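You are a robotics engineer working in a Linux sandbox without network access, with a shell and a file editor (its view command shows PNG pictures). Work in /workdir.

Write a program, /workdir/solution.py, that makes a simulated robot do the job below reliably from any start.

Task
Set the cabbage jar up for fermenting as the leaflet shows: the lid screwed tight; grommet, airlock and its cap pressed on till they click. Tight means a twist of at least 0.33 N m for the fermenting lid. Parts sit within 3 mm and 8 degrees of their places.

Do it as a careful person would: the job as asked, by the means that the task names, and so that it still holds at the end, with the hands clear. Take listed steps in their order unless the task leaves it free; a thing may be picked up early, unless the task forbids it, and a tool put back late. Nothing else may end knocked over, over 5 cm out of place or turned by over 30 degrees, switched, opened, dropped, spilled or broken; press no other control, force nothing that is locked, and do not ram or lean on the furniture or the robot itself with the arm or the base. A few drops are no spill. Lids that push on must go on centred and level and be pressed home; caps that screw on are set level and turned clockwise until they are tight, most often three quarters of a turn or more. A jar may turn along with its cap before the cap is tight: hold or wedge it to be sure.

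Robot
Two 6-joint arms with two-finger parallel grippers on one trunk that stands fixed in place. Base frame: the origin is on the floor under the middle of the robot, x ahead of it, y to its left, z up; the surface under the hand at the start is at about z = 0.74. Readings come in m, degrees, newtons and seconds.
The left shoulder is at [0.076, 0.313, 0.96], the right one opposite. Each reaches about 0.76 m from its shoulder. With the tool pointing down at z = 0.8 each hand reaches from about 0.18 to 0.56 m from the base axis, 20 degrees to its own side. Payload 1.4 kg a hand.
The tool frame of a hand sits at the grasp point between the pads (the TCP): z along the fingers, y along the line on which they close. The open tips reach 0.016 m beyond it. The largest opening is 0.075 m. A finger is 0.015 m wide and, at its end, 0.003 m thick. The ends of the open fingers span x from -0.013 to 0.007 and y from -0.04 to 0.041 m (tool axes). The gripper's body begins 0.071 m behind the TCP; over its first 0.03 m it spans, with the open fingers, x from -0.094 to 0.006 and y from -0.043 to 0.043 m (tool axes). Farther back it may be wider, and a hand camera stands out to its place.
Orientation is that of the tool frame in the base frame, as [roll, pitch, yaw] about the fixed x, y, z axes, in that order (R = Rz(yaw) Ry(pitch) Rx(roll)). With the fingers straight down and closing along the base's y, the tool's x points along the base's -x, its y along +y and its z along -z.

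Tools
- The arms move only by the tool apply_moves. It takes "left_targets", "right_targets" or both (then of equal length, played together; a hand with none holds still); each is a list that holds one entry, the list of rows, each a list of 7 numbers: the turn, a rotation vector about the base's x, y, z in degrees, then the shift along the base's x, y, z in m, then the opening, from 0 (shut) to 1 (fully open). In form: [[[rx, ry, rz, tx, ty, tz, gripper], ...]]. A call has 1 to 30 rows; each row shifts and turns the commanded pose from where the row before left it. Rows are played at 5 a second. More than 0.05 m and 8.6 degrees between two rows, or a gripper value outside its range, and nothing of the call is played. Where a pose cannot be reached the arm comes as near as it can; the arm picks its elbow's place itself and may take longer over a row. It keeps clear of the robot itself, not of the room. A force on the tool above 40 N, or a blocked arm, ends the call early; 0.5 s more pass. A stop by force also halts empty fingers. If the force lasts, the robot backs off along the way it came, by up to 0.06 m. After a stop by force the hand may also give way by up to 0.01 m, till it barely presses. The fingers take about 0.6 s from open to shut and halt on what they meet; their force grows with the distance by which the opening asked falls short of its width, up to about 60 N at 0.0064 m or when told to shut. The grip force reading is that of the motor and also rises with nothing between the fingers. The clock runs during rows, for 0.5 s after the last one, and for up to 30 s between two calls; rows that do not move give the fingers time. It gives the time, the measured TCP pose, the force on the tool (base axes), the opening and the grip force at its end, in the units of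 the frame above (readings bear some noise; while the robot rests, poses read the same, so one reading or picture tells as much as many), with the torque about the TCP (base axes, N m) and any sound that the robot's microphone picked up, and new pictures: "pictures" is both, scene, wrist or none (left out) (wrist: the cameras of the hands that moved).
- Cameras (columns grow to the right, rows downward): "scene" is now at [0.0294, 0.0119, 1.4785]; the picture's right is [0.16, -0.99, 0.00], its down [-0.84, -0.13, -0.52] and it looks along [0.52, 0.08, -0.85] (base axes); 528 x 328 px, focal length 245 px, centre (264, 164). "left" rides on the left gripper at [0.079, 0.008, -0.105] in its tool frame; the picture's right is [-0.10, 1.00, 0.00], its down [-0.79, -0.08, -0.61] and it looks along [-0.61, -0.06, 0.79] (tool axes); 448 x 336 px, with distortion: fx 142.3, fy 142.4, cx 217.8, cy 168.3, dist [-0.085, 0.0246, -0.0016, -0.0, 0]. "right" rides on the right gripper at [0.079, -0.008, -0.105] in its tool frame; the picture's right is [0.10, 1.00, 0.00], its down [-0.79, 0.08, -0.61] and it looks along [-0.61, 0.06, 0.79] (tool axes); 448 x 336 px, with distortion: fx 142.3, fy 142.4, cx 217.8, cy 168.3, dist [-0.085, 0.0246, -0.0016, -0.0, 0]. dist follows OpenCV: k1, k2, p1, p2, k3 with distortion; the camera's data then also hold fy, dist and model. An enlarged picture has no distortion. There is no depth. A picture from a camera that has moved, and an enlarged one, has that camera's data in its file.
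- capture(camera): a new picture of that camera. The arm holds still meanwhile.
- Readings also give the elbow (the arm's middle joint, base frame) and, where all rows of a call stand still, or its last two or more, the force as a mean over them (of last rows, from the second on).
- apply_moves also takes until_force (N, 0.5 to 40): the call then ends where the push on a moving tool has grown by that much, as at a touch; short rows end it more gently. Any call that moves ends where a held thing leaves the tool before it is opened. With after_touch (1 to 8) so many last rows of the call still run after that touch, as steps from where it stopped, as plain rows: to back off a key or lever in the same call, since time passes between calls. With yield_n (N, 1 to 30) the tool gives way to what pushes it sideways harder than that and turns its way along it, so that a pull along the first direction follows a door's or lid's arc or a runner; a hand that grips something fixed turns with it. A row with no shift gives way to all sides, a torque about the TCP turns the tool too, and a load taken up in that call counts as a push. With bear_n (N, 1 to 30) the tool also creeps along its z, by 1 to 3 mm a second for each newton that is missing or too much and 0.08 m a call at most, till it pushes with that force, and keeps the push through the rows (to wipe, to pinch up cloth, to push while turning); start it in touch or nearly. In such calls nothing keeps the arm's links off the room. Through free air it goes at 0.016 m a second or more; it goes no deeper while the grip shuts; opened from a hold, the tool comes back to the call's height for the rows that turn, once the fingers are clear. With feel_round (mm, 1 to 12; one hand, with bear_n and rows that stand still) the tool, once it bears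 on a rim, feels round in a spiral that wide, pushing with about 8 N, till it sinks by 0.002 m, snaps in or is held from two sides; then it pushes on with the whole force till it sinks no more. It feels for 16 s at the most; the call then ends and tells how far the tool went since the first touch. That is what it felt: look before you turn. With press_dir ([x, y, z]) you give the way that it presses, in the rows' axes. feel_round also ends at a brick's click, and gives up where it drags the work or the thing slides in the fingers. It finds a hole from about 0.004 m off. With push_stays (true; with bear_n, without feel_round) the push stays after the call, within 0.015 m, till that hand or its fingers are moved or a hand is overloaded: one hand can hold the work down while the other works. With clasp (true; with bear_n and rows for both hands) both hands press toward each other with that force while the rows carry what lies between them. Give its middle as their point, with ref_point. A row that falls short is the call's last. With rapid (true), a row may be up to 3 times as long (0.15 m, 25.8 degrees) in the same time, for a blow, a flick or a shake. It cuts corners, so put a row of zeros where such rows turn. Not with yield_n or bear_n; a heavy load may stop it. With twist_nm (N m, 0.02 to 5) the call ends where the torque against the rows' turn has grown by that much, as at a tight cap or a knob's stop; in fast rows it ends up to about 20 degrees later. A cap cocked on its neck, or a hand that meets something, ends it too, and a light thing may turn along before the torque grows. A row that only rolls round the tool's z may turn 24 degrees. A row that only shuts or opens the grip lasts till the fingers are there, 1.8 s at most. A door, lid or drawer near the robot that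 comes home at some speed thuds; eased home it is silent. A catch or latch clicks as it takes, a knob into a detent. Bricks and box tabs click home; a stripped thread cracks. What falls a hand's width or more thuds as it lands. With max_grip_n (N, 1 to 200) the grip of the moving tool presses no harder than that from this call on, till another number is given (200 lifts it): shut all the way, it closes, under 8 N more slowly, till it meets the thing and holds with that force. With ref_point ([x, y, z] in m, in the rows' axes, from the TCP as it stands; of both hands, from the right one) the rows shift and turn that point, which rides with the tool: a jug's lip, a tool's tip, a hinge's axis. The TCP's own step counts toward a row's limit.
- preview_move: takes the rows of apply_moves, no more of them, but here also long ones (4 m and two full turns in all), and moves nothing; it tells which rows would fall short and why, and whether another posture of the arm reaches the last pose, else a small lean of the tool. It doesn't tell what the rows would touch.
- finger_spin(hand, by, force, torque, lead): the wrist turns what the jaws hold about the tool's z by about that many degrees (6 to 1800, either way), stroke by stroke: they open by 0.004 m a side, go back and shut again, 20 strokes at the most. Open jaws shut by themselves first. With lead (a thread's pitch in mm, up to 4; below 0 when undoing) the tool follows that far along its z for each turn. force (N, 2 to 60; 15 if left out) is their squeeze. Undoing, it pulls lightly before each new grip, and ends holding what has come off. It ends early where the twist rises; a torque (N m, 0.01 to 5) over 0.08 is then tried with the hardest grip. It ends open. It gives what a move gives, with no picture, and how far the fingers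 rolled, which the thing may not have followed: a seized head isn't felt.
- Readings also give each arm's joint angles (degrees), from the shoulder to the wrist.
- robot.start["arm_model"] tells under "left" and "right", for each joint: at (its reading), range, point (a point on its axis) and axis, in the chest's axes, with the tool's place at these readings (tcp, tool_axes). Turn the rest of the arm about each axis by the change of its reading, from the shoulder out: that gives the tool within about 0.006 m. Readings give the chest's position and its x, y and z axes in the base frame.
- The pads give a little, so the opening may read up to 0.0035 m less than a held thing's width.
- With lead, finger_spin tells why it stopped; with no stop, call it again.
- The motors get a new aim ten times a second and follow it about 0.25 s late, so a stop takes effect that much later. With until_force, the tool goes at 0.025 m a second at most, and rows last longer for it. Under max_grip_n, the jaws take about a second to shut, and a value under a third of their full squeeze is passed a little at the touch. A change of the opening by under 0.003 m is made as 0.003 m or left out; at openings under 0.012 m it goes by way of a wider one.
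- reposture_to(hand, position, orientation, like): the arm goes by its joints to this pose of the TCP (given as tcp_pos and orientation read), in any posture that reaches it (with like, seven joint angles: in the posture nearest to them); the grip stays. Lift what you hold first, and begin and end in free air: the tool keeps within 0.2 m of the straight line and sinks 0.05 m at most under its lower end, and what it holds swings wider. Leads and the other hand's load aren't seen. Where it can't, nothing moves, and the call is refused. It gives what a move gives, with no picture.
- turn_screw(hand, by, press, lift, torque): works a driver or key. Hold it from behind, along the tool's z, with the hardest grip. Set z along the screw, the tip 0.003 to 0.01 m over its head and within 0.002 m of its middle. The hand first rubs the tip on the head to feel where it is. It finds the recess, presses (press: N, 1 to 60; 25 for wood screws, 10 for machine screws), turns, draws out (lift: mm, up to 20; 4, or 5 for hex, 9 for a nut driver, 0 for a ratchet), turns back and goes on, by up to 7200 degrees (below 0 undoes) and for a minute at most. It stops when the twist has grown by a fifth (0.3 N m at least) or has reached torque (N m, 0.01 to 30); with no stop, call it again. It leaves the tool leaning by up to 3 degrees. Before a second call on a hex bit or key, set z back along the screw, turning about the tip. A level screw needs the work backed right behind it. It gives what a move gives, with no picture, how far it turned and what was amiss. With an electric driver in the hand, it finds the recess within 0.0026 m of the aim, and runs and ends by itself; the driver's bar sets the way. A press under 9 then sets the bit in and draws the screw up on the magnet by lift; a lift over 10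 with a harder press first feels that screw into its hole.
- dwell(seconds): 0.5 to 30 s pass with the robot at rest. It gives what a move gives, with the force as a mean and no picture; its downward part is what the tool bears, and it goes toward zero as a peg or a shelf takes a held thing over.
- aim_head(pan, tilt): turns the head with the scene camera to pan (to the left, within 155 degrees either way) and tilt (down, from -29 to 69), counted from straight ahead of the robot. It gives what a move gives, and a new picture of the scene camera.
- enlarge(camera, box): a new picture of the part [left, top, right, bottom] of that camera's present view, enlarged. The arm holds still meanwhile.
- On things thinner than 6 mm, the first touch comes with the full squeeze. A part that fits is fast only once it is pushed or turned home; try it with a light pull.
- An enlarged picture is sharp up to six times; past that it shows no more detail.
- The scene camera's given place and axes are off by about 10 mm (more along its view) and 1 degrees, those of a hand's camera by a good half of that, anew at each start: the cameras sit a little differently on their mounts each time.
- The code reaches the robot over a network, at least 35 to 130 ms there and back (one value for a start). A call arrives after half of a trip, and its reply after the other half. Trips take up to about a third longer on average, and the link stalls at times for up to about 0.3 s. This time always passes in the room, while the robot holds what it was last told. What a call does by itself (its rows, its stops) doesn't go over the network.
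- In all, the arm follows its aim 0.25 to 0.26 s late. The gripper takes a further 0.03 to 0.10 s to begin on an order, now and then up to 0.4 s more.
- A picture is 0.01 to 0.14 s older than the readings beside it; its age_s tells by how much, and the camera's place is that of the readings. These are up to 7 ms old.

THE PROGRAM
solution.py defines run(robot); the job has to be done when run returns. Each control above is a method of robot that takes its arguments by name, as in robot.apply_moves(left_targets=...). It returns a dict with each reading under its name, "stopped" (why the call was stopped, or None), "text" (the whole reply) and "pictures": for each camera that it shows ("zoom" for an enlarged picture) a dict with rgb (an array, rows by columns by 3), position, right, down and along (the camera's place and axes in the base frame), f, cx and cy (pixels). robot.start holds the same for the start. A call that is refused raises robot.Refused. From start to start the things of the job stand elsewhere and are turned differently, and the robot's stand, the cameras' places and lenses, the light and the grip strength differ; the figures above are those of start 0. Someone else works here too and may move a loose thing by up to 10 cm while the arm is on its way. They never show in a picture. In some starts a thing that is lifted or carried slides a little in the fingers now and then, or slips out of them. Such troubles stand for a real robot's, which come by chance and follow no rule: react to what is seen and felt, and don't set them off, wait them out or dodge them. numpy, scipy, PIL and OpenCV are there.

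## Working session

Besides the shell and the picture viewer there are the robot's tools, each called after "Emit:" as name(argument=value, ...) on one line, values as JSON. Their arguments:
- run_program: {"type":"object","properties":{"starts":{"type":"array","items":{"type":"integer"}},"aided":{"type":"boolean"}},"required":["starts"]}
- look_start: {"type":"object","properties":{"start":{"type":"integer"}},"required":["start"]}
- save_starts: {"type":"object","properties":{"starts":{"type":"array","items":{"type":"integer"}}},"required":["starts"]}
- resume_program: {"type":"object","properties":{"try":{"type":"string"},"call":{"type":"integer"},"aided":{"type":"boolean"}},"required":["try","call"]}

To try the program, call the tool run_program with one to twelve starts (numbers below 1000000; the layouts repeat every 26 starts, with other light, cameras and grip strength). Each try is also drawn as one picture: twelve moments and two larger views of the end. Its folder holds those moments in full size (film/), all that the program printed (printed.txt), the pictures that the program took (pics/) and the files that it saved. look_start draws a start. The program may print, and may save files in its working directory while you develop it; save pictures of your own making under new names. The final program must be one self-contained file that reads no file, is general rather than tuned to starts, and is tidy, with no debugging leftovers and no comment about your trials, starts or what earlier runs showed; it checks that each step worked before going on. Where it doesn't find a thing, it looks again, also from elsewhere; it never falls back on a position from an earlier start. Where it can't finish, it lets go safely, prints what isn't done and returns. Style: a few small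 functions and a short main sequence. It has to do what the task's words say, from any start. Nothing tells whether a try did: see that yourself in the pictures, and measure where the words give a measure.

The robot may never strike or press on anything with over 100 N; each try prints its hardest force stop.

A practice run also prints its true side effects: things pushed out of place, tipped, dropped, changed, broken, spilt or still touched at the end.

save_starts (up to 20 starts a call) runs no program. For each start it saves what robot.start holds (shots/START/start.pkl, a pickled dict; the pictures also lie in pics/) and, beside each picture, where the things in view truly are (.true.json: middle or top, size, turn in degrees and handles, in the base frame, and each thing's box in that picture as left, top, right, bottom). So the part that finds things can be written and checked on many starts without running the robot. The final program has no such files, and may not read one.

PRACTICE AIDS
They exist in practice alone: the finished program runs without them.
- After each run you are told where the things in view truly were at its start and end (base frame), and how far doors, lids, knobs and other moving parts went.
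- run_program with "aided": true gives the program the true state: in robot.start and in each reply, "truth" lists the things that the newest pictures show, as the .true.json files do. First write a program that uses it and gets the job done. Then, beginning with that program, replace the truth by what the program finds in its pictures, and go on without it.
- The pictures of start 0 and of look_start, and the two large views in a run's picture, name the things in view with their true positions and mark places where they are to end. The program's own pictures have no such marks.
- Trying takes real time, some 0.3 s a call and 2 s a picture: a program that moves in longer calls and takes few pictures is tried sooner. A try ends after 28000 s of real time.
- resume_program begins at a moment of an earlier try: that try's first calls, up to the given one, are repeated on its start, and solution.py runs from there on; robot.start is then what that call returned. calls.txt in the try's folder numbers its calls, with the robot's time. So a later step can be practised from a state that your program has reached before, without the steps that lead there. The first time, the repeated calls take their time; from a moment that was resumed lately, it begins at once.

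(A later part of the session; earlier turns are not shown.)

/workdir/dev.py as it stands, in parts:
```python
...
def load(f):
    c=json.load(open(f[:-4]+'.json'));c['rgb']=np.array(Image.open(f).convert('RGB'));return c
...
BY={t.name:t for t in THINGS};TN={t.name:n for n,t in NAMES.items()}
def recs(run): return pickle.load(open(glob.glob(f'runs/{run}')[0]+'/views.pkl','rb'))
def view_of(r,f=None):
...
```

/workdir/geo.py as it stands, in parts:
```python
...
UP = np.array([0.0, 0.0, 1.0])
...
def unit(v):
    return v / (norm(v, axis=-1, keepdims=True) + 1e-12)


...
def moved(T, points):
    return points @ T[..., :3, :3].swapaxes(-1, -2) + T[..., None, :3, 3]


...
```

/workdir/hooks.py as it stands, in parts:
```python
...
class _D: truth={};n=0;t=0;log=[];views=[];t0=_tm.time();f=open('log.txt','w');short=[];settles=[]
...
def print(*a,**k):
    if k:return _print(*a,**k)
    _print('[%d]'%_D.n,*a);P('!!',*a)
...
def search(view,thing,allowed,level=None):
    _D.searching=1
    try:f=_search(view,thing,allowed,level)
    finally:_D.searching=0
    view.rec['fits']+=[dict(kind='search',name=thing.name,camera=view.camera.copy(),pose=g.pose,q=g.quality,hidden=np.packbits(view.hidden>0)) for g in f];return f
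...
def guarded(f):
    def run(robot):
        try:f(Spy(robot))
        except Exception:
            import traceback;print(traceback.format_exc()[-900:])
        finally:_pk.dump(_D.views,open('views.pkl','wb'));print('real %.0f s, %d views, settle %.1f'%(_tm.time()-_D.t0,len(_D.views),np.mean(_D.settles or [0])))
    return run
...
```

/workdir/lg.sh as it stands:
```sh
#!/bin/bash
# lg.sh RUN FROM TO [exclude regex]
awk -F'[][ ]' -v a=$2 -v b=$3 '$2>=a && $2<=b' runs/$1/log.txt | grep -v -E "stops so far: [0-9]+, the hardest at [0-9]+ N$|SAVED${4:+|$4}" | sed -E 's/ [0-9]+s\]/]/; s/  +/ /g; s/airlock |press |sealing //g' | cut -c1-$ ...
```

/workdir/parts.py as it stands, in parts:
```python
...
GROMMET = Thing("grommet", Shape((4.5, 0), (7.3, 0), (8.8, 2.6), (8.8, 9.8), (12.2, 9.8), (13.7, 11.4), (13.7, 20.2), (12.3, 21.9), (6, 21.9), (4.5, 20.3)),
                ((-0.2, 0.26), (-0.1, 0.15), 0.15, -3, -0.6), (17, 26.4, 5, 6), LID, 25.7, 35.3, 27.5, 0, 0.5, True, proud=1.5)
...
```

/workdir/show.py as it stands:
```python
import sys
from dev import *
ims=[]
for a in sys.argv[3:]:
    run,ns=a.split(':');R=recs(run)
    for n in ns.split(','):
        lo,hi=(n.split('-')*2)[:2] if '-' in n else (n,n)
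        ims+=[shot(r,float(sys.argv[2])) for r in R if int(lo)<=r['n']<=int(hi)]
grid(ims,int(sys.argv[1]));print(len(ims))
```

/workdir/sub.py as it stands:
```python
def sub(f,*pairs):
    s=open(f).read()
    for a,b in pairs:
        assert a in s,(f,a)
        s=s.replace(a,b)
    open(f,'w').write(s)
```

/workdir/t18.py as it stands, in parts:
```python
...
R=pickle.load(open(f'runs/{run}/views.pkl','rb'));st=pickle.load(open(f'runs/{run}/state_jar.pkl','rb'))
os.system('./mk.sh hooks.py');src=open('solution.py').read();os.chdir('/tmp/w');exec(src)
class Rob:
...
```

Emit:
run_program(starts=[2,3,4,5,6,7], aided=true)

```text
start 2: the program ran to its end; ended at 950 s after 600 calls; force stops 0; side effects: none; picture: runs/032_start2/film.png
truly, at the start (base frame, m): cabbage jar middle [0.511, 0.063, 0.811], turned -17.0 degrees; press disc middle [0.447, 0.175, 0.768], turned -90.0 degrees; stoneware weight middle [0.534, 0.172, 0.764], turned 123.0 degrees; sealing ring middle [0.447, 0.26, 0.76], turned -90.0 degrees; airlock float middle [0.603, -0.031, 0.758], turned -31.0 degrees; fermenting lid middle [0.541, 0.287, 0.766], turned -1.0 degrees; rubber grommet middle [0.386, -0.162, 0.751], turned -112.0 degrees; airlock body middle [0.641, -0.186, 0.757], turned -110.0 degrees; airlock cap middle [0.41, -0.039, 0.753], turned 147.0 degrees; black hose plug middle [0.438, 0.533, 0.756], turned -37.0 degrees; black hose plug middle [0.438, 0.571, 0.756], turned 36.0 degrees; yellow hose plug middle [0.438, 0.609, 0.756], turned -13.0 degrees; yellow hose plug middle [0.438, 0.647, 0.756], turned 13.0 degrees; airlock board middle [0.502, -0.12, 0.753], turned -90.0 degrees; black hose middle [0.542, 0.552, 0.753]; short hose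 board middle [0.552, 0.59, 0.744], turned -90.0 degrees
truly, at the end (base frame, m): cabbage jar middle [0.294, -0.002, 0.811], turned -80.0 degrees; press disc middle [0.294, -0.004, 0.86], turned -166.0 degrees; stoneware weight middle [0.295, -0.003, 0.86], turned 38.0 degrees; airlock float middle [0.603, -0.031, 0.758], turned -31.0 degrees; fermenting lid middle [0.294, -0.002, 0.886], turned -97.0 degrees; rubber grommet middle [0.294, -0.002, 0.905], turned -56.0 degrees; airlock body middle [0.641, -0.186, 0.757], turned -110.0 degrees; airlock cap middle [0.41, -0.039, 0.753], turned 147.0 degrees; green hose plug middle [0.438, -0.413, 0.756], turned 10.0 degrees; green hose plug middle [0.438, -0.451, 0.756], turned -15.0 degrees; red hose plug middle [0.438, -0.491, 0.756], turned 5.0 degrees; red hose plug middle [0.438, -0.529, 0.756], turned -19.0 degrees; black hose middle [0.542, 0.552, 0.753]; jar weight board middle [0.502, 0.22, 0.748], turned -90.0 degrees; long hose board middle [0.552, -0.51, 0.744], turned -90.0 degrees; green hose middle [0.576, -0.431, 0.752]
[390] grommet: the grommet goes in askew
[465] airlock body: no way to take the airlock body
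[477] airlock body: no way to take the airlock body
[489] airlock body: no way to take the airlock body
[501] airlock body: no way to take the airlock body
[513] airlock body: no way to take the airlock body
[525] airlock body: no way to take the airlock body
[537] airlock body: no way to take the airlock body
[549] airlock body: no way to take the airlock body
[561] airlock body: no way to take the airlock body
[573] airlock body: no way to take the airlock body
[585] airlock body: no way to take the airlock body
[597] airlock body: no way to take the airlock body
[597] Not done: airlock body, airlock float, airlock cap
[600] real 1126 s, 206 views, settle 2.6

start 3: the program ran to its end; ended at 872 s after 525 calls; force stops 0; side effects: none; picture: runs/032_start3/film.png
truly, at the start (base frame, m): cabbage jar middle [0.537, 0.042, 0.811], turned 146.0 degrees; press disc middle [0.414, 0.161, 0.768], turned 23.0 degrees; stoneware weight middle [0.543, 0.205, 0.764], turned -100.0 degrees; sealing ring middle [0.447, 0.26, 0.76], turned -90.0 degrees; airlock float middle [0.437, -0.187, 0.766], turned 28.0 degrees; fermenting lid middle [0.596, 0.316, 0.763], turned -166.0 degrees; rubber grommet middle [0.579, -0.206, 0.752], turned 176.0 degrees; airlock body middle [0.622, -0.074, 0.758], turned 0.0 degrees; airlock cap middle [0.386, -0.08, 0.753], turned -107.0 degrees; black hose plug middle [0.438, 0.533, 0.756], turned -37.0 degrees; black hose plug middle [0.438, 0.571, 0.756], turned 36.0 degrees; airlock board middle [0.502, -0.12, 0.753], turned -90.0 degrees; yellow hose plug middle [0.438, 0.609, 0.756], turned -13.0 degrees; yellow hose plug middle [0.438, 0.647, 0.756], turned 13.0 degrees; green hose plug middle [0.438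, -0.413, 0.756], turned 10.0 degrees; black hose middle [0.542, 0.552, 0.753]
truly, at the end (base frame, m): cabbage jar middle [0.269, -0.021, 0.811], turned 115.0 degrees; press disc middle [0.268, -0.022, 0.86], turned -6.0 degrees; stoneware weight middle [0.268, -0.021, 0.86], turned -155.0 degrees; sealing ring middle [0.269, -0.022, 0.881], turned -166.0 degrees; airlock float middle [0.437, -0.187, 0.766], turned 28.0 degrees; fermenting lid middle [0.269, -0.021, 0.886], turned 140.0 degrees; rubber grommet middle [0.269, -0.021, 0.905], turned -48.0 degrees; airlock body middle [0.622, -0.074, 0.758], turned 0.0 degrees; airlock cap middle [0.386, -0.08, 0.753], turned -107.0 degrees; green hose plug middle [0.438, -0.413, 0.756], turned 10.0 degrees; green hose plug middle [0.438, -0.451, 0.756], turned -15.0 degrees; red hose plug middle [0.438, -0.491, 0.756], turned 5.0 degrees; red hose plug middle [0.438, -0.529, 0.756], turned -19.0 degrees; long hose board middle [0.552, -0.51, 0.744], turned -90.0 degrees; jar weight board middle [0.502, 0.22, 0.748], turned -90.0 degrees; black hose middle [0.542, 0.552, 0.753]
[390] airlock body: no way to take the airlock body
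[402] airlock body: no way to take the airlock body
[414] airlock body: no way to take the airlock body
[426] airlock body: no way to take the airlock body
[438] airlock body: no way to take the airlock body
[450] airlock body: no way to take the airlock body
[462] airlock body: no way to take the airlock body
[474] airlock body: no way to take the airlock body
[486] airlock body: no way to take the airlock body
[498] airlock body: no way to take the airlock body
[510] airlock body: no way to take the airlock body
[522] airlock body: no way to take the airlock body
[522] Not done: airlock body, airlock float, airlock cap
[525] real 1003 s, 195 views, settle 1.8

start 4: the program ran to its end; ended at 882 s after 502 calls; force stops 0; side effects: kraut bung is still touched; picture: runs/032_start4/film.png
truly, at the start (base frame, m): cabbage jar middle [0.444, 0.06, 0.811], turned 99.0 degrees; press disc middle [0.447, 0.175, 0.768], turned -90.0 degrees; stoneware weight middle [0.582, 0.149, 0.764], turned 77.0 degrees; sealing ring middle [0.447, 0.26, 0.76], turned -90.0 degrees; airlock float middle [0.416, -0.142, 0.766], turned -16.0 degrees; fermenting lid middle [0.533, 0.276, 0.766], turned 173.0 degrees; rubber grommet middle [0.439, -0.057, 0.759], turned 170.0 degrees; airlock body middle [0.477, -0.105, 0.766], turned -66.0 degrees; airlock cap middle [0.491, -0.206, 0.753], turned 2.0 degrees; green hose plug middle [0.438, -0.451, 0.756], turned -15.0 degrees; red hose plug middle [0.438, -0.491, 0.756], turned 5.0 degrees; black hose plug middle [0.438, 0.533, 0.756], turned -37.0 degrees; green hose plug middle [0.438, -0.413, 0.756], turned 10.0 degrees; red hose plug middle [0.438, -0.529, 0.756], turned -19.0 degrees; black hose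 plug middle [0.438, 0.571, 0.756], turned 36.0 degrees; yellow hose plug middle [0.438, 0.609, 0.756], turned -13.0 degrees
truly, at the end (base frame, m): cabbage jar middle [0.275, -0.041, 0.811], turned 52.0 degrees; press disc middle [0.272, -0.043, 0.86], turned -169.0 degrees; stoneware weight middle [0.273, -0.043, 0.86], turned -5.0 degrees; airlock float middle [0.416, -0.142, 0.766], turned -16.0 degrees; fermenting lid middle [0.275, -0.041, 0.886], turned 94.0 degrees; rubber grommet middle [0.278, -0.043, 0.947], turned 101.0 degrees; airlock body middle [0.477, -0.105, 0.766], turned -67.0 degrees; airlock cap middle [0.491, -0.206, 0.753], turned 2.0 degrees; airlock board middle [0.502, -0.12, 0.753], turned -90.0 degrees; black hose middle [0.542, 0.552, 0.753]; jar weight board middle [0.502, 0.22, 0.748], turned -90.0 degrees; short hose board middle [0.552, 0.59, 0.744], turned -90.0 degrees; yellow hose middle [0.575, 0.628, 0.752]; green hose plug middle [0.438, -0.413, 0.756], turned 10.0 degrees
[345] grommet: the grommet has slipped
[375] grommet: the grommet has slipped
[379] grommet: stopped in row 14 (right hand): the held thing left the tool; the commanded pose is now the measured one
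[412] grommet: the grommet goes in askew
[416] grommet: stopped in row 16 (right hand): the held thing left the tool; the commanded pose is now the measured one
[439] grommet: the grommet has slipped
[470] grommet: the grommet has slipped
[502]                            ~~~~~~~~^^^^^^^^^^^^^^^^^^^^^^^^^^^^^^^^^^^^^^^^^^^^^
  File "solution.py", line 381, in overlaps
    inside, around, area = (cv2.matchTemplate(image[y:y + h + 2 * reach, x:x + w + 2 * reach],
    ^^^^^^^^^^^^^^^^^^^^
  File "solution.py", line 381, in <genexpr>
    inside, around, area = (cv2.matchTemplate(image[y:y + h + 2 * reach, x:x + w + 2 * reach],
                            ~~~~~~~~~~~~~~~~~^^^^^^^^^^^^^^^^^^^^^^^^^^^^^^^^^^^^^^^^^^^^^^^^^
                                              part[y:y + h, x:x + w].astype(np.float32), cv2.TM_CCORR)
                                              ^^^^^^^^^^^^^^^^^^^^^^^^^^^^^^^^^^^^^^^^^^^^^^^^^^^^^^^^
cv2.error: OpenCV(4.12.0) /io/opencv/modules/imgproc/src/templmatch.cpp:587: error: (-215:Assertion failed) corr.rows <= img.rows + templ.rows - 1 && corr.cols <= img.cols + templ.cols - 1 in function 'crossCorr'


[502] real 1059 s, 161 views, settle 1.8

start 5: the program ran to its end; ended at 1049 s after 619 calls; force stops 0; side effects: none; picture: runs/032_start5/film.png
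truly, at the start (base frame, m): cabbage jar middle [0.424, 0.107, 0.811], turned -176.0 degrees; press disc middle [0.462, 0.22, 0.768], turned -45.0 degrees; stoneware weight middle [0.557, 0.225, 0.764], turned -90.0 degrees; sealing ring middle [0.447, 0.31, 0.76], turned -90.0 degrees; airlock float middle [0.621, -0.082, 0.759], turned -83.0 degrees; fermenting lid middle [0.552, 0.31, 0.766], turned -90.0 degrees; rubber grommet middle [0.387, -0.029, 0.751], turned 26.0 degrees; airlock body middle [0.466, -0.078, 0.766], turned 21.0 degrees; airlock cap middle [0.515, 0.012, 0.754], turned 8.0 degrees; jar weight board middle [0.502, 0.27, 0.748], turned -90.0 degrees; airlock board middle [0.502, -0.07, 0.753], turned -90.0 degrees; green hose plug middle [0.438, -0.363, 0.756], turned 10.0 degrees; green hose plug middle [0.438, -0.401, 0.756], turned -15.0 degrees; red hose plug middle [0.438, -0.441, 0.756], turned 5.0 degrees
truly, at the end (base frame, m): cabbage jar middle [0.262, -0.004, 0.811], turned 131.0 degrees; press disc middle [0.262, -0.005, 0.86], turned -105.0 degrees; stoneware weight middle [0.262, -0.005, 0.86], turned -174.0 degrees; airlock float middle [0.263, -0.005, 0.959], turned -24.0 degrees; fermenting lid middle [0.262, -0.004, 0.886], turned -171.0 degrees; rubber grommet middle [0.262, -0.004, 0.905], turned 41.0 degrees; airlock body middle [0.262, -0.004, 0.94], turned -135.0 degrees; airlock cap middle [0.262, -0.004, 0.978], turned 38.0 degrees; green hose plug middle [0.438, -0.401, 0.756], turned -15.0 degrees; red hose plug middle [0.438, -0.441, 0.756], turned 5.0 degrees; green hose plug middle [0.438, -0.363, 0.756], turned 10.0 degrees; red hose plug middle [0.438, -0.479, 0.756], turned -19.0 degrees; jar weight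 board middle [0.502, 0.27, 0.748], turned -90.0 degrees; long hose board middle [0.552, -0.46, 0.744], turned -90.0 degrees; green hose middle [0.576, -0.381, 0.752]; red hose middle [0.576, -0.461, 0.752]
[409] airlock body: the airlock body has slipped
[619] real 1252 s, 178 views, settle 2.1

start 6: the program ran to its end; ended at 1672 s after 903 calls; force stops 0; side effects: none; picture: runs/032_start6/film.png
truly, at the start (base frame, m): cabbage jar middle [0.465, 0.095, 0.811], turned 135.0 degrees; press disc middle [0.437, 0.216, 0.768], turned -2.0 degrees; stoneware weight middle [0.571, 0.21, 0.764], turned -134.0 degrees; sealing ring middle [0.447, 0.31, 0.76], turned -90.0 degrees; airlock float middle [0.401, -0.165, 0.752], turned -21.0 degrees; fermenting lid middle [0.541, 0.359, 0.766], turned -163.0 degrees; rubber grommet middle [0.531, -0.05, 0.759], turned 5.0 degrees; airlock body middle [0.472, 0.026, 0.757], turned 75.0 degrees; airlock cap middle [0.495, -0.15, 0.755], turned 157.0 degrees; airlock board middle [0.502, -0.07, 0.753], turned -90.0 degrees; jar weight board middle [0.502, 0.27, 0.748], turned -90.0 degrees; green hose plug middle [0.438, -0.363, 0.756], turned 10.0 degrees; green hose plug middle [0.438, -0.401, 0.756], turned -15.0 degrees; red hose plug middle [0.438, -0.441, 0.756], turned 5.0 degrees; green hose middle [0.576, -0.381, 0.752]
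truly, at the end (base frame, m): cabbage jar middle [0.287, 0.032, 0.811], turned 100.0 degrees; press disc middle [0.286, 0.03, 0.86], turned -37.0 degrees; stoneware weight middle [0.286, 0.03, 0.86], turned 157.0 degrees; airlock float middle [0.301, -0.186, 0.752], turned 42.0 degrees; fermenting lid middle [0.287, 0.032, 0.886], turned 115.0 degrees; rubber grommet middle [0.287, 0.032, 0.905], turned -13.0 degrees; airlock body middle [0.287, 0.032, 0.94], turned -48.0 degrees; airlock cap middle [0.495, -0.15, 0.755], turned 157.0 degrees; green hose plug middle [0.438, -0.401, 0.756], turned -15.0 degrees; red hose plug middle [0.438, -0.441, 0.756], turned 5.0 degrees; green hose plug middle [0.438, -0.363, 0.756], turned 10.0 degrees; red hose plug middle [0.438, -0.479, 0.756], turned -19.0 degrees; jar weight board middle [0.502, 0.27, 0.748], turned -90.0 degrees; long hose board middle [0.552, -0.46, 0.744], turned -90.0 degrees; green hose middle [0.576, -0.381, 0.752]; black hose middle [0.542, 0.602, 0.753]
[135] weight: the weight has slipped
[361] grommet: the arm does not get where it is sent
[403] grommet: the grommet does not go in
[485] airlock body: the arm does not get where it is sent
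[526] airlock body: the airlock body has slipped
[641] airlock float: the arm does not get where it is sent
[661] airlock float: the airlock float is not where it was
[678] airlock float: the airlock float is not where it was
[694] airlock float: the airlock float is not where it was
[713] airlock float: the airlock float is not where it was
[750] airlock float: the arm does not get where it is sent
[775] airlock float: the airlock float is not where it was
[813] airlock float: the arm does not get where it is sent
[836] airlock float: the airlock float is not where it was
[854] airlock float: the airlock float is not where it was
[899] airlock float: the airlock float is not where it was
[899] Not done: airlock float, airlock cap
[903] real 1937 s, 297 views, settle 2.0

start 7: the program ran to its end; ended at 1613 s after 911 calls; force stops 0; side effects: none; picture: runs/032_start7/film.png
truly, at the start (base frame, m): cabbage jar middle [0.457, 0.094, 0.811], turned 176.0 degrees; press disc middle [0.447, 0.225, 0.768], turned -90.0 degrees; stoneware weight middle [0.546, 0.201, 0.764], turned 88.0 degrees; sealing ring middle [0.447, 0.31, 0.76], turned -90.0 degrees; airlock float middle [0.408, -0.131, 0.766], turned -57.0 degrees; fermenting lid middle [0.568, 0.34, 0.766], turned 35.0 degrees; rubber grommet middle [0.46, 0.013, 0.752], turned 27.0 degrees; airlock body middle [0.509, -0.089, 0.766], turned -75.0 degrees; airlock cap middle [0.477, -0.147, 0.756], turned 178.0 degrees; red hose plug middle [0.438, -0.441, 0.756], turned 5.0 degrees; red hose plug middle [0.438, -0.479, 0.756], turned -19.0 degrees; green hose plug middle [0.438, -0.401, 0.756], turned -15.0 degrees; green hose plug middle [0.438, -0.363, 0.756], turned 10.0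 degrees; black hose plug middle [0.438, 0.583, 0.756], turned -37.0 degrees; black hose plug middle [0.438, 0.621, 0.756], turned 36.0 degrees; yellow hose plug middle [0.438, 0.659, 0.756], turned -13.0 degrees
truly, at the end (base frame, m): cabbage jar middle [0.267, -0.009, 0.811], turned 142.0 degrees; press disc middle [0.266, -0.01, 0.86], turned -141.0 degrees; stoneware weight middle [0.266, -0.01, 0.86], turned 38.0 degrees; airlock float middle [0.408, -0.131, 0.766], turned -57.0 degrees; fermenting lid middle [0.267, -0.009, 0.886], turned -23.0 degrees; rubber grommet middle [0.267, -0.009, 0.905], turned -90.0 degrees; airlock body middle [0.315, -0.234, 0.758], turned -89.0 degrees; airlock cap middle [0.478, -0.147, 0.756], turned 178.0 degrees; green hose plug middle [0.438, -0.401, 0.756], turned -15.0 degrees; red hose plug middle [0.438, -0.441, 0.756], turned 5.0 degrees; green hose plug middle [0.438, -0.363, 0.756], turned 10.0 degrees; red hose plug middle [0.438, -0.479, 0.756], turned -19.0 degrees; black hose plug middle [0.438, 0.583, 0.756], turned -37.0 degrees; black hose plug middle [0.438, 0.621, 0.756], turned 36.0 degrees; long hose board middle [0.552, -0.46, 0.744], turned -90.0 degrees; jar weight board middle [0.502, 0.27, 0.748], turned -90.0 degrees
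[36] jar: stopped in row 1 (left hand): the held thing left the tool; the commanded pose is now the measured one
[304] lid: the arm does not get where it is sent
[440] airlock body: the airlock body has slipped
[480] airlock body: the airlock body has slipped
[524] airlock body: the airlock body has slipped
[561] airlock body: the airlock body has slipped
[610] airlock body: the airlock body has slipped
[652] airlock body: the airlock body has slipped
[690] airlock body: the airlock body has slipped
[731] airlock body: the airlock body has slipped
[773] airlock body: the airlock body has slipped
[815] airlock body: the airlock body has slipped
[861] airlock body: the airlock body has slipped
[902] airlock body: the airlock body has slipped
[902] Not done: airlock body, airlock float, airlock cap
[911] real 1959 s, 284 views, settle 1.9
```

```bash
cd /workdir && ./lg.sh 032_start4 310 440 'see |seated' | head -40; echo; ./lg.sh 032_start7 395 482 'see |seated' | head -24; python show.py 5 0.56 032_start4:322-345,362-375 032_start7:418-440
```

```text
[310] grasp right lid gap 39.8
[312] push 28 f [-1.5, 0.4, 17.8] t [0.06, -0.56, 0.03] z 163.1 q5 -22 gap 39.8
[313] push 28 f [0.1, -2.2, 20.0] t [0.35, 0.18, 0.81] z 162.9 q5 -21 gap 39.8
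[313] let go lid [ -0.4 -0.1 123.7] TRUE rel [0.0 0.0] foot 128 tilt 0
[316] ## grommet disc [-3.0 -2.0] foot 100 tilt 0 weight [-2.0 -2.0] foot 104 tilt 0 jar [0.275, -0.041, 0.811]
[328] route grommet right tilt 0 q [ 37.7 54.9 69.6 54.4 89.0 -51.8] spare None 0.7s
[337] grasp right grommet gap 22.8
[339] sight grommet q 0.79 0.75 moved [1.9 0.1 3.1] 1.4 deg tilt 0.7
[341] sight grommet q 0.63 0.63 0.73 moved [-0.6 -0.1 0.7] 0.5 deg tilt 1.1 off [-0.9 -7.1 60.0] TRUE rel [-1.0 -7.0] foot 190 tilt 1
[343] sight grommet q 0.80 0.79 0.69 moved [ 0.4 0.0 -0.8] 0.7 deg tilt 3.4 off [ 1.3 -0.1 50.5] TRUE rel [1.0 0.0] foot 179 tilt 4
[345] !! grommet: the grommet has slipped
[349] MOVED rubber grommet [0.299, -0.24, 0.783] [0.304, -0.236, 0.755]
[350] push 2 f [-2.2, -0.7, 2.4] t [0.02, 0.07, 0.02] z 27.3 q5 2 gap 26.7
[363] route grommet right tilt 0 q [ 15.0 21.5 131.8 23.9 89.5 1.8] spare None 0.8s
[369] grasp right grommet gap 22.3
[371] sight grommet q 0.75 0.76 moved [-2.8 0.3 3.8] 1.0 deg tilt 1.4
[373] sight grommet q 0.67 0.64 0.71 moved [-0.1 -0.4 0.1] 1.1 deg tilt 0.7 off [-2.2 0.2 63.6] TRUE rel [-3.0 0.0] foot 193 tilt 1
[375] !! grommet: the grommet has slipped
[378] >> apply_moves stopped in row 14 (right hand): the held thing left the tool; the commanded pose is now the measured one
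[379] !! grommet: stopped in row 14 (right hand): the held thing left the tool; the commanded pose is now the measured one
[391] route grommet right tilt 0 q [ 18.3 19.2 135.2 22.6 89.3 -11.9] spare None 1.1s
[397] grasp right grommet gap 25.5
[399] sight grommet q 0.85 0.89 moved [-2.1 -0.1 3.3] 0.6 deg tilt 0.7
[401] sight grommet q 0.79 0.78 0.72 moved [-0.1 0.0 0.1] 0.3 deg tilt 0.5 off [-2.7 -0.4 65.5] TRUE rel [-3.0 0.0] foot 194 tilt 1
[404] sight grommet q 0.83 0.86 0.69 moved [ 2.1 -0.2 -2.5] 0.9 deg tilt 1.5 off [ 0.4 -1.8 49.0] TRUE rel [1.0 0.0] foot 175 tilt 3
[406] sight grommet q 0.78 0.79 0.69 moved [-0.5 0.1 0.4] 0.5 deg tilt 1.9 off [ 1.7 0.5 41.6] TRUE rel [3.0 2.0] foot 169 tilt 3
[409] push 0 f [-0.8, -3.1, 6.0] t [0.06, -0.08, 0.02] z 190.8 q5 -4 gap 27.6
[410] >> apply_moves stopped in row 5 (right hand): it sank and bears again, or is held from two sides; the commanded pose is now the measured one
[412] sight grommet q 0.58 0.75 moved [-6.1 0.0 -2.9] 19.0 deg tilt 18.1
[412] !! grommet: the grommet goes in askew
[415] >> apply_moves stopped in row 16 (right hand): the held thing left the tool; the commanded pose is now the measured one
[416] !! grommet: stopped in row 16 (right hand): the held thing left the tool; the commanded pose is now the measured one
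[428] route grommet right tilt 75 q [ 25.7 40.0 106.3 44.2 97.3 -10.0] spare None 0.8s
[435] grasp right grommet gap 23.0
[437] sight grommet q 0.58 0.58 moved [-1.1 -0.9 2.2] 3.1 deg tilt 87.7
[439] !! grommet: the grommet has slipped

[403] route body right tilt 60 q [ 41.3 73.2 45.6 63.3 119.3 -54.8] spare None 0.8s
[420] grasp right body gap 35.4
[422] sight body q 0.84 0.84 moved [1.6 0.7 0.5] 0.7 deg tilt 89.7
[424] sight body q 0.85 0.84 0.68 0.95 moved [-0.0 0.2 0.0] 0.3 deg tilt 2.4 off [ 7.3 6.1 63.1] TRUE rel [7.0 5.0] foot 218 tilt 2
[428] sight body q 0.87 0.87 0.79 0.95 moved [ 0.0 -0.0 0.0] 0.1 deg tilt 2.4 off [ 1.5 1.1 33.4] TRUE rel [ 1.0 -1.0] foot 188 tilt 2
[436] sight body q 0.86 0.87 0.72 0.94 moved [ 0.1 0.1 -0.1] 0.4 deg tilt 1.0 off [-0.5 2.0 26.4] TRUE rel [-1.0 1.0] foot 181 tilt 1
[439] push 0 f [-0.3, 0.3, 0.1] t [0.05, 0.01, -0.02] z 228.0 q5 3 gap 35.4
[440] !! body: the body has slipped
[445] push 2 f [-1.0, -1.1, 1.7] t [0.03, 0.07, 0.01] z 16.8 q5 15 gap 35.4
[459] route body right tilt 60 q [10.3 54.9 88.1 64.7 84.3 9.5] spare None 1.5s
[466] grasp right body gap 34.3
[468] sight body q 0.87 0.87 moved [-0.9 -0.0 0.7] 1.1 deg tilt 89.3
[470] sight body q 0.87 0.87 0.82 0.96 moved [-1.0 -0.1 1.6] 1.5 deg tilt 2.2 off [-0.5 1.1 55.7] TRUE rel [ 0.0 -1.0] foot 211 tilt 2
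[472] sight body q 0.87 0.87 0.75 0.95 moved [-0.0 0.0 0.0] 0.1 deg tilt 1.6 off [ 1.1 1.5 31.3] TRUE rel [1.0 0.0] foot 186 tilt 1
[478] sight body q 0.89 0.89 0.76 0.96 moved [ 0.0 0.0 -0.1] 0.1 deg tilt 1.4 off [-0.0 0.9 26.6] TRUE rel [-1.0 0.0] foot 181 tilt 1
[479] push 0 f [1.0, 0.2, 1.0] t [0.02, -0.01, -0.02] z 227.3 q5 11 gap 34.3
[480] !! body: the body has slipped
23
```

View /workdir/pics/a.png

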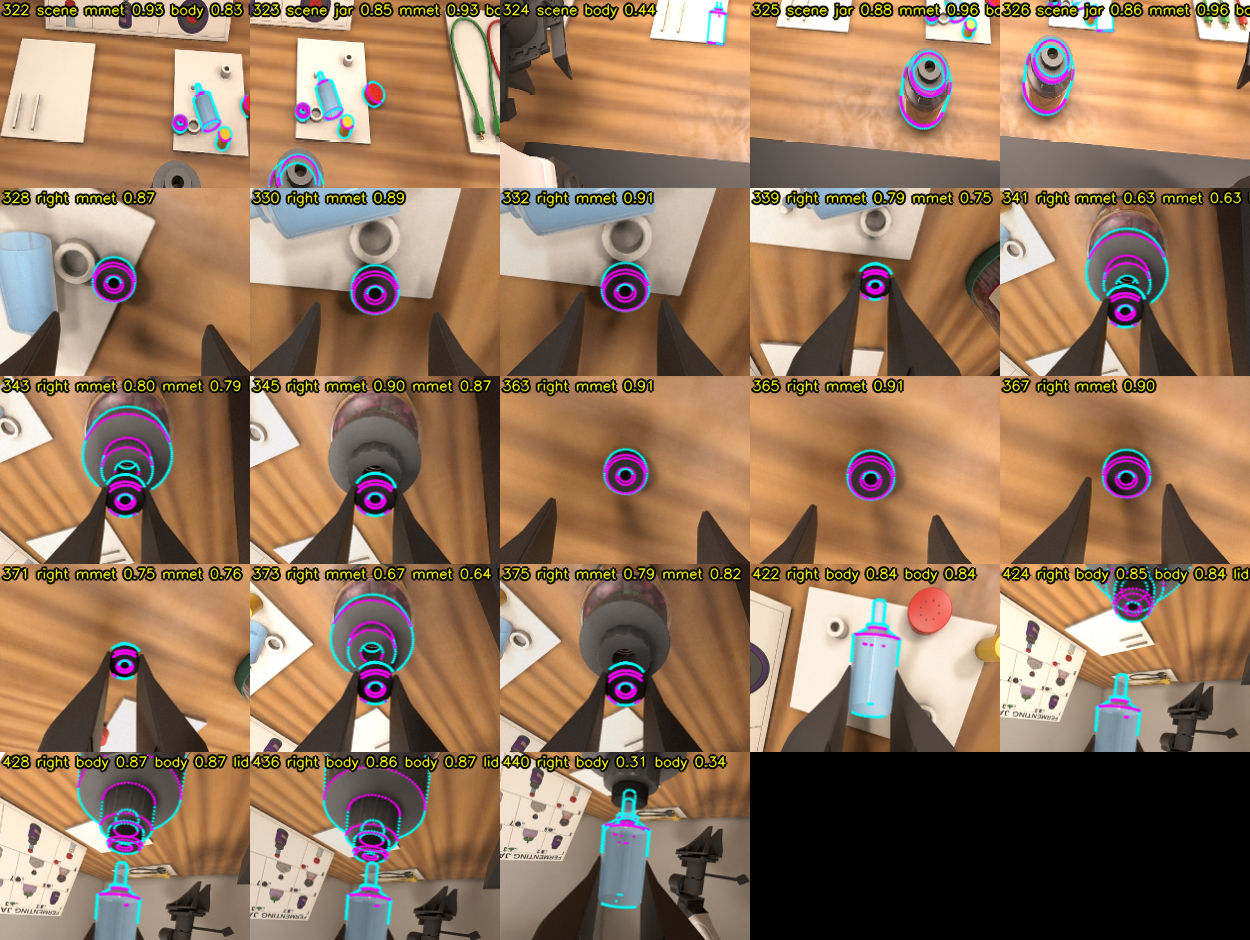

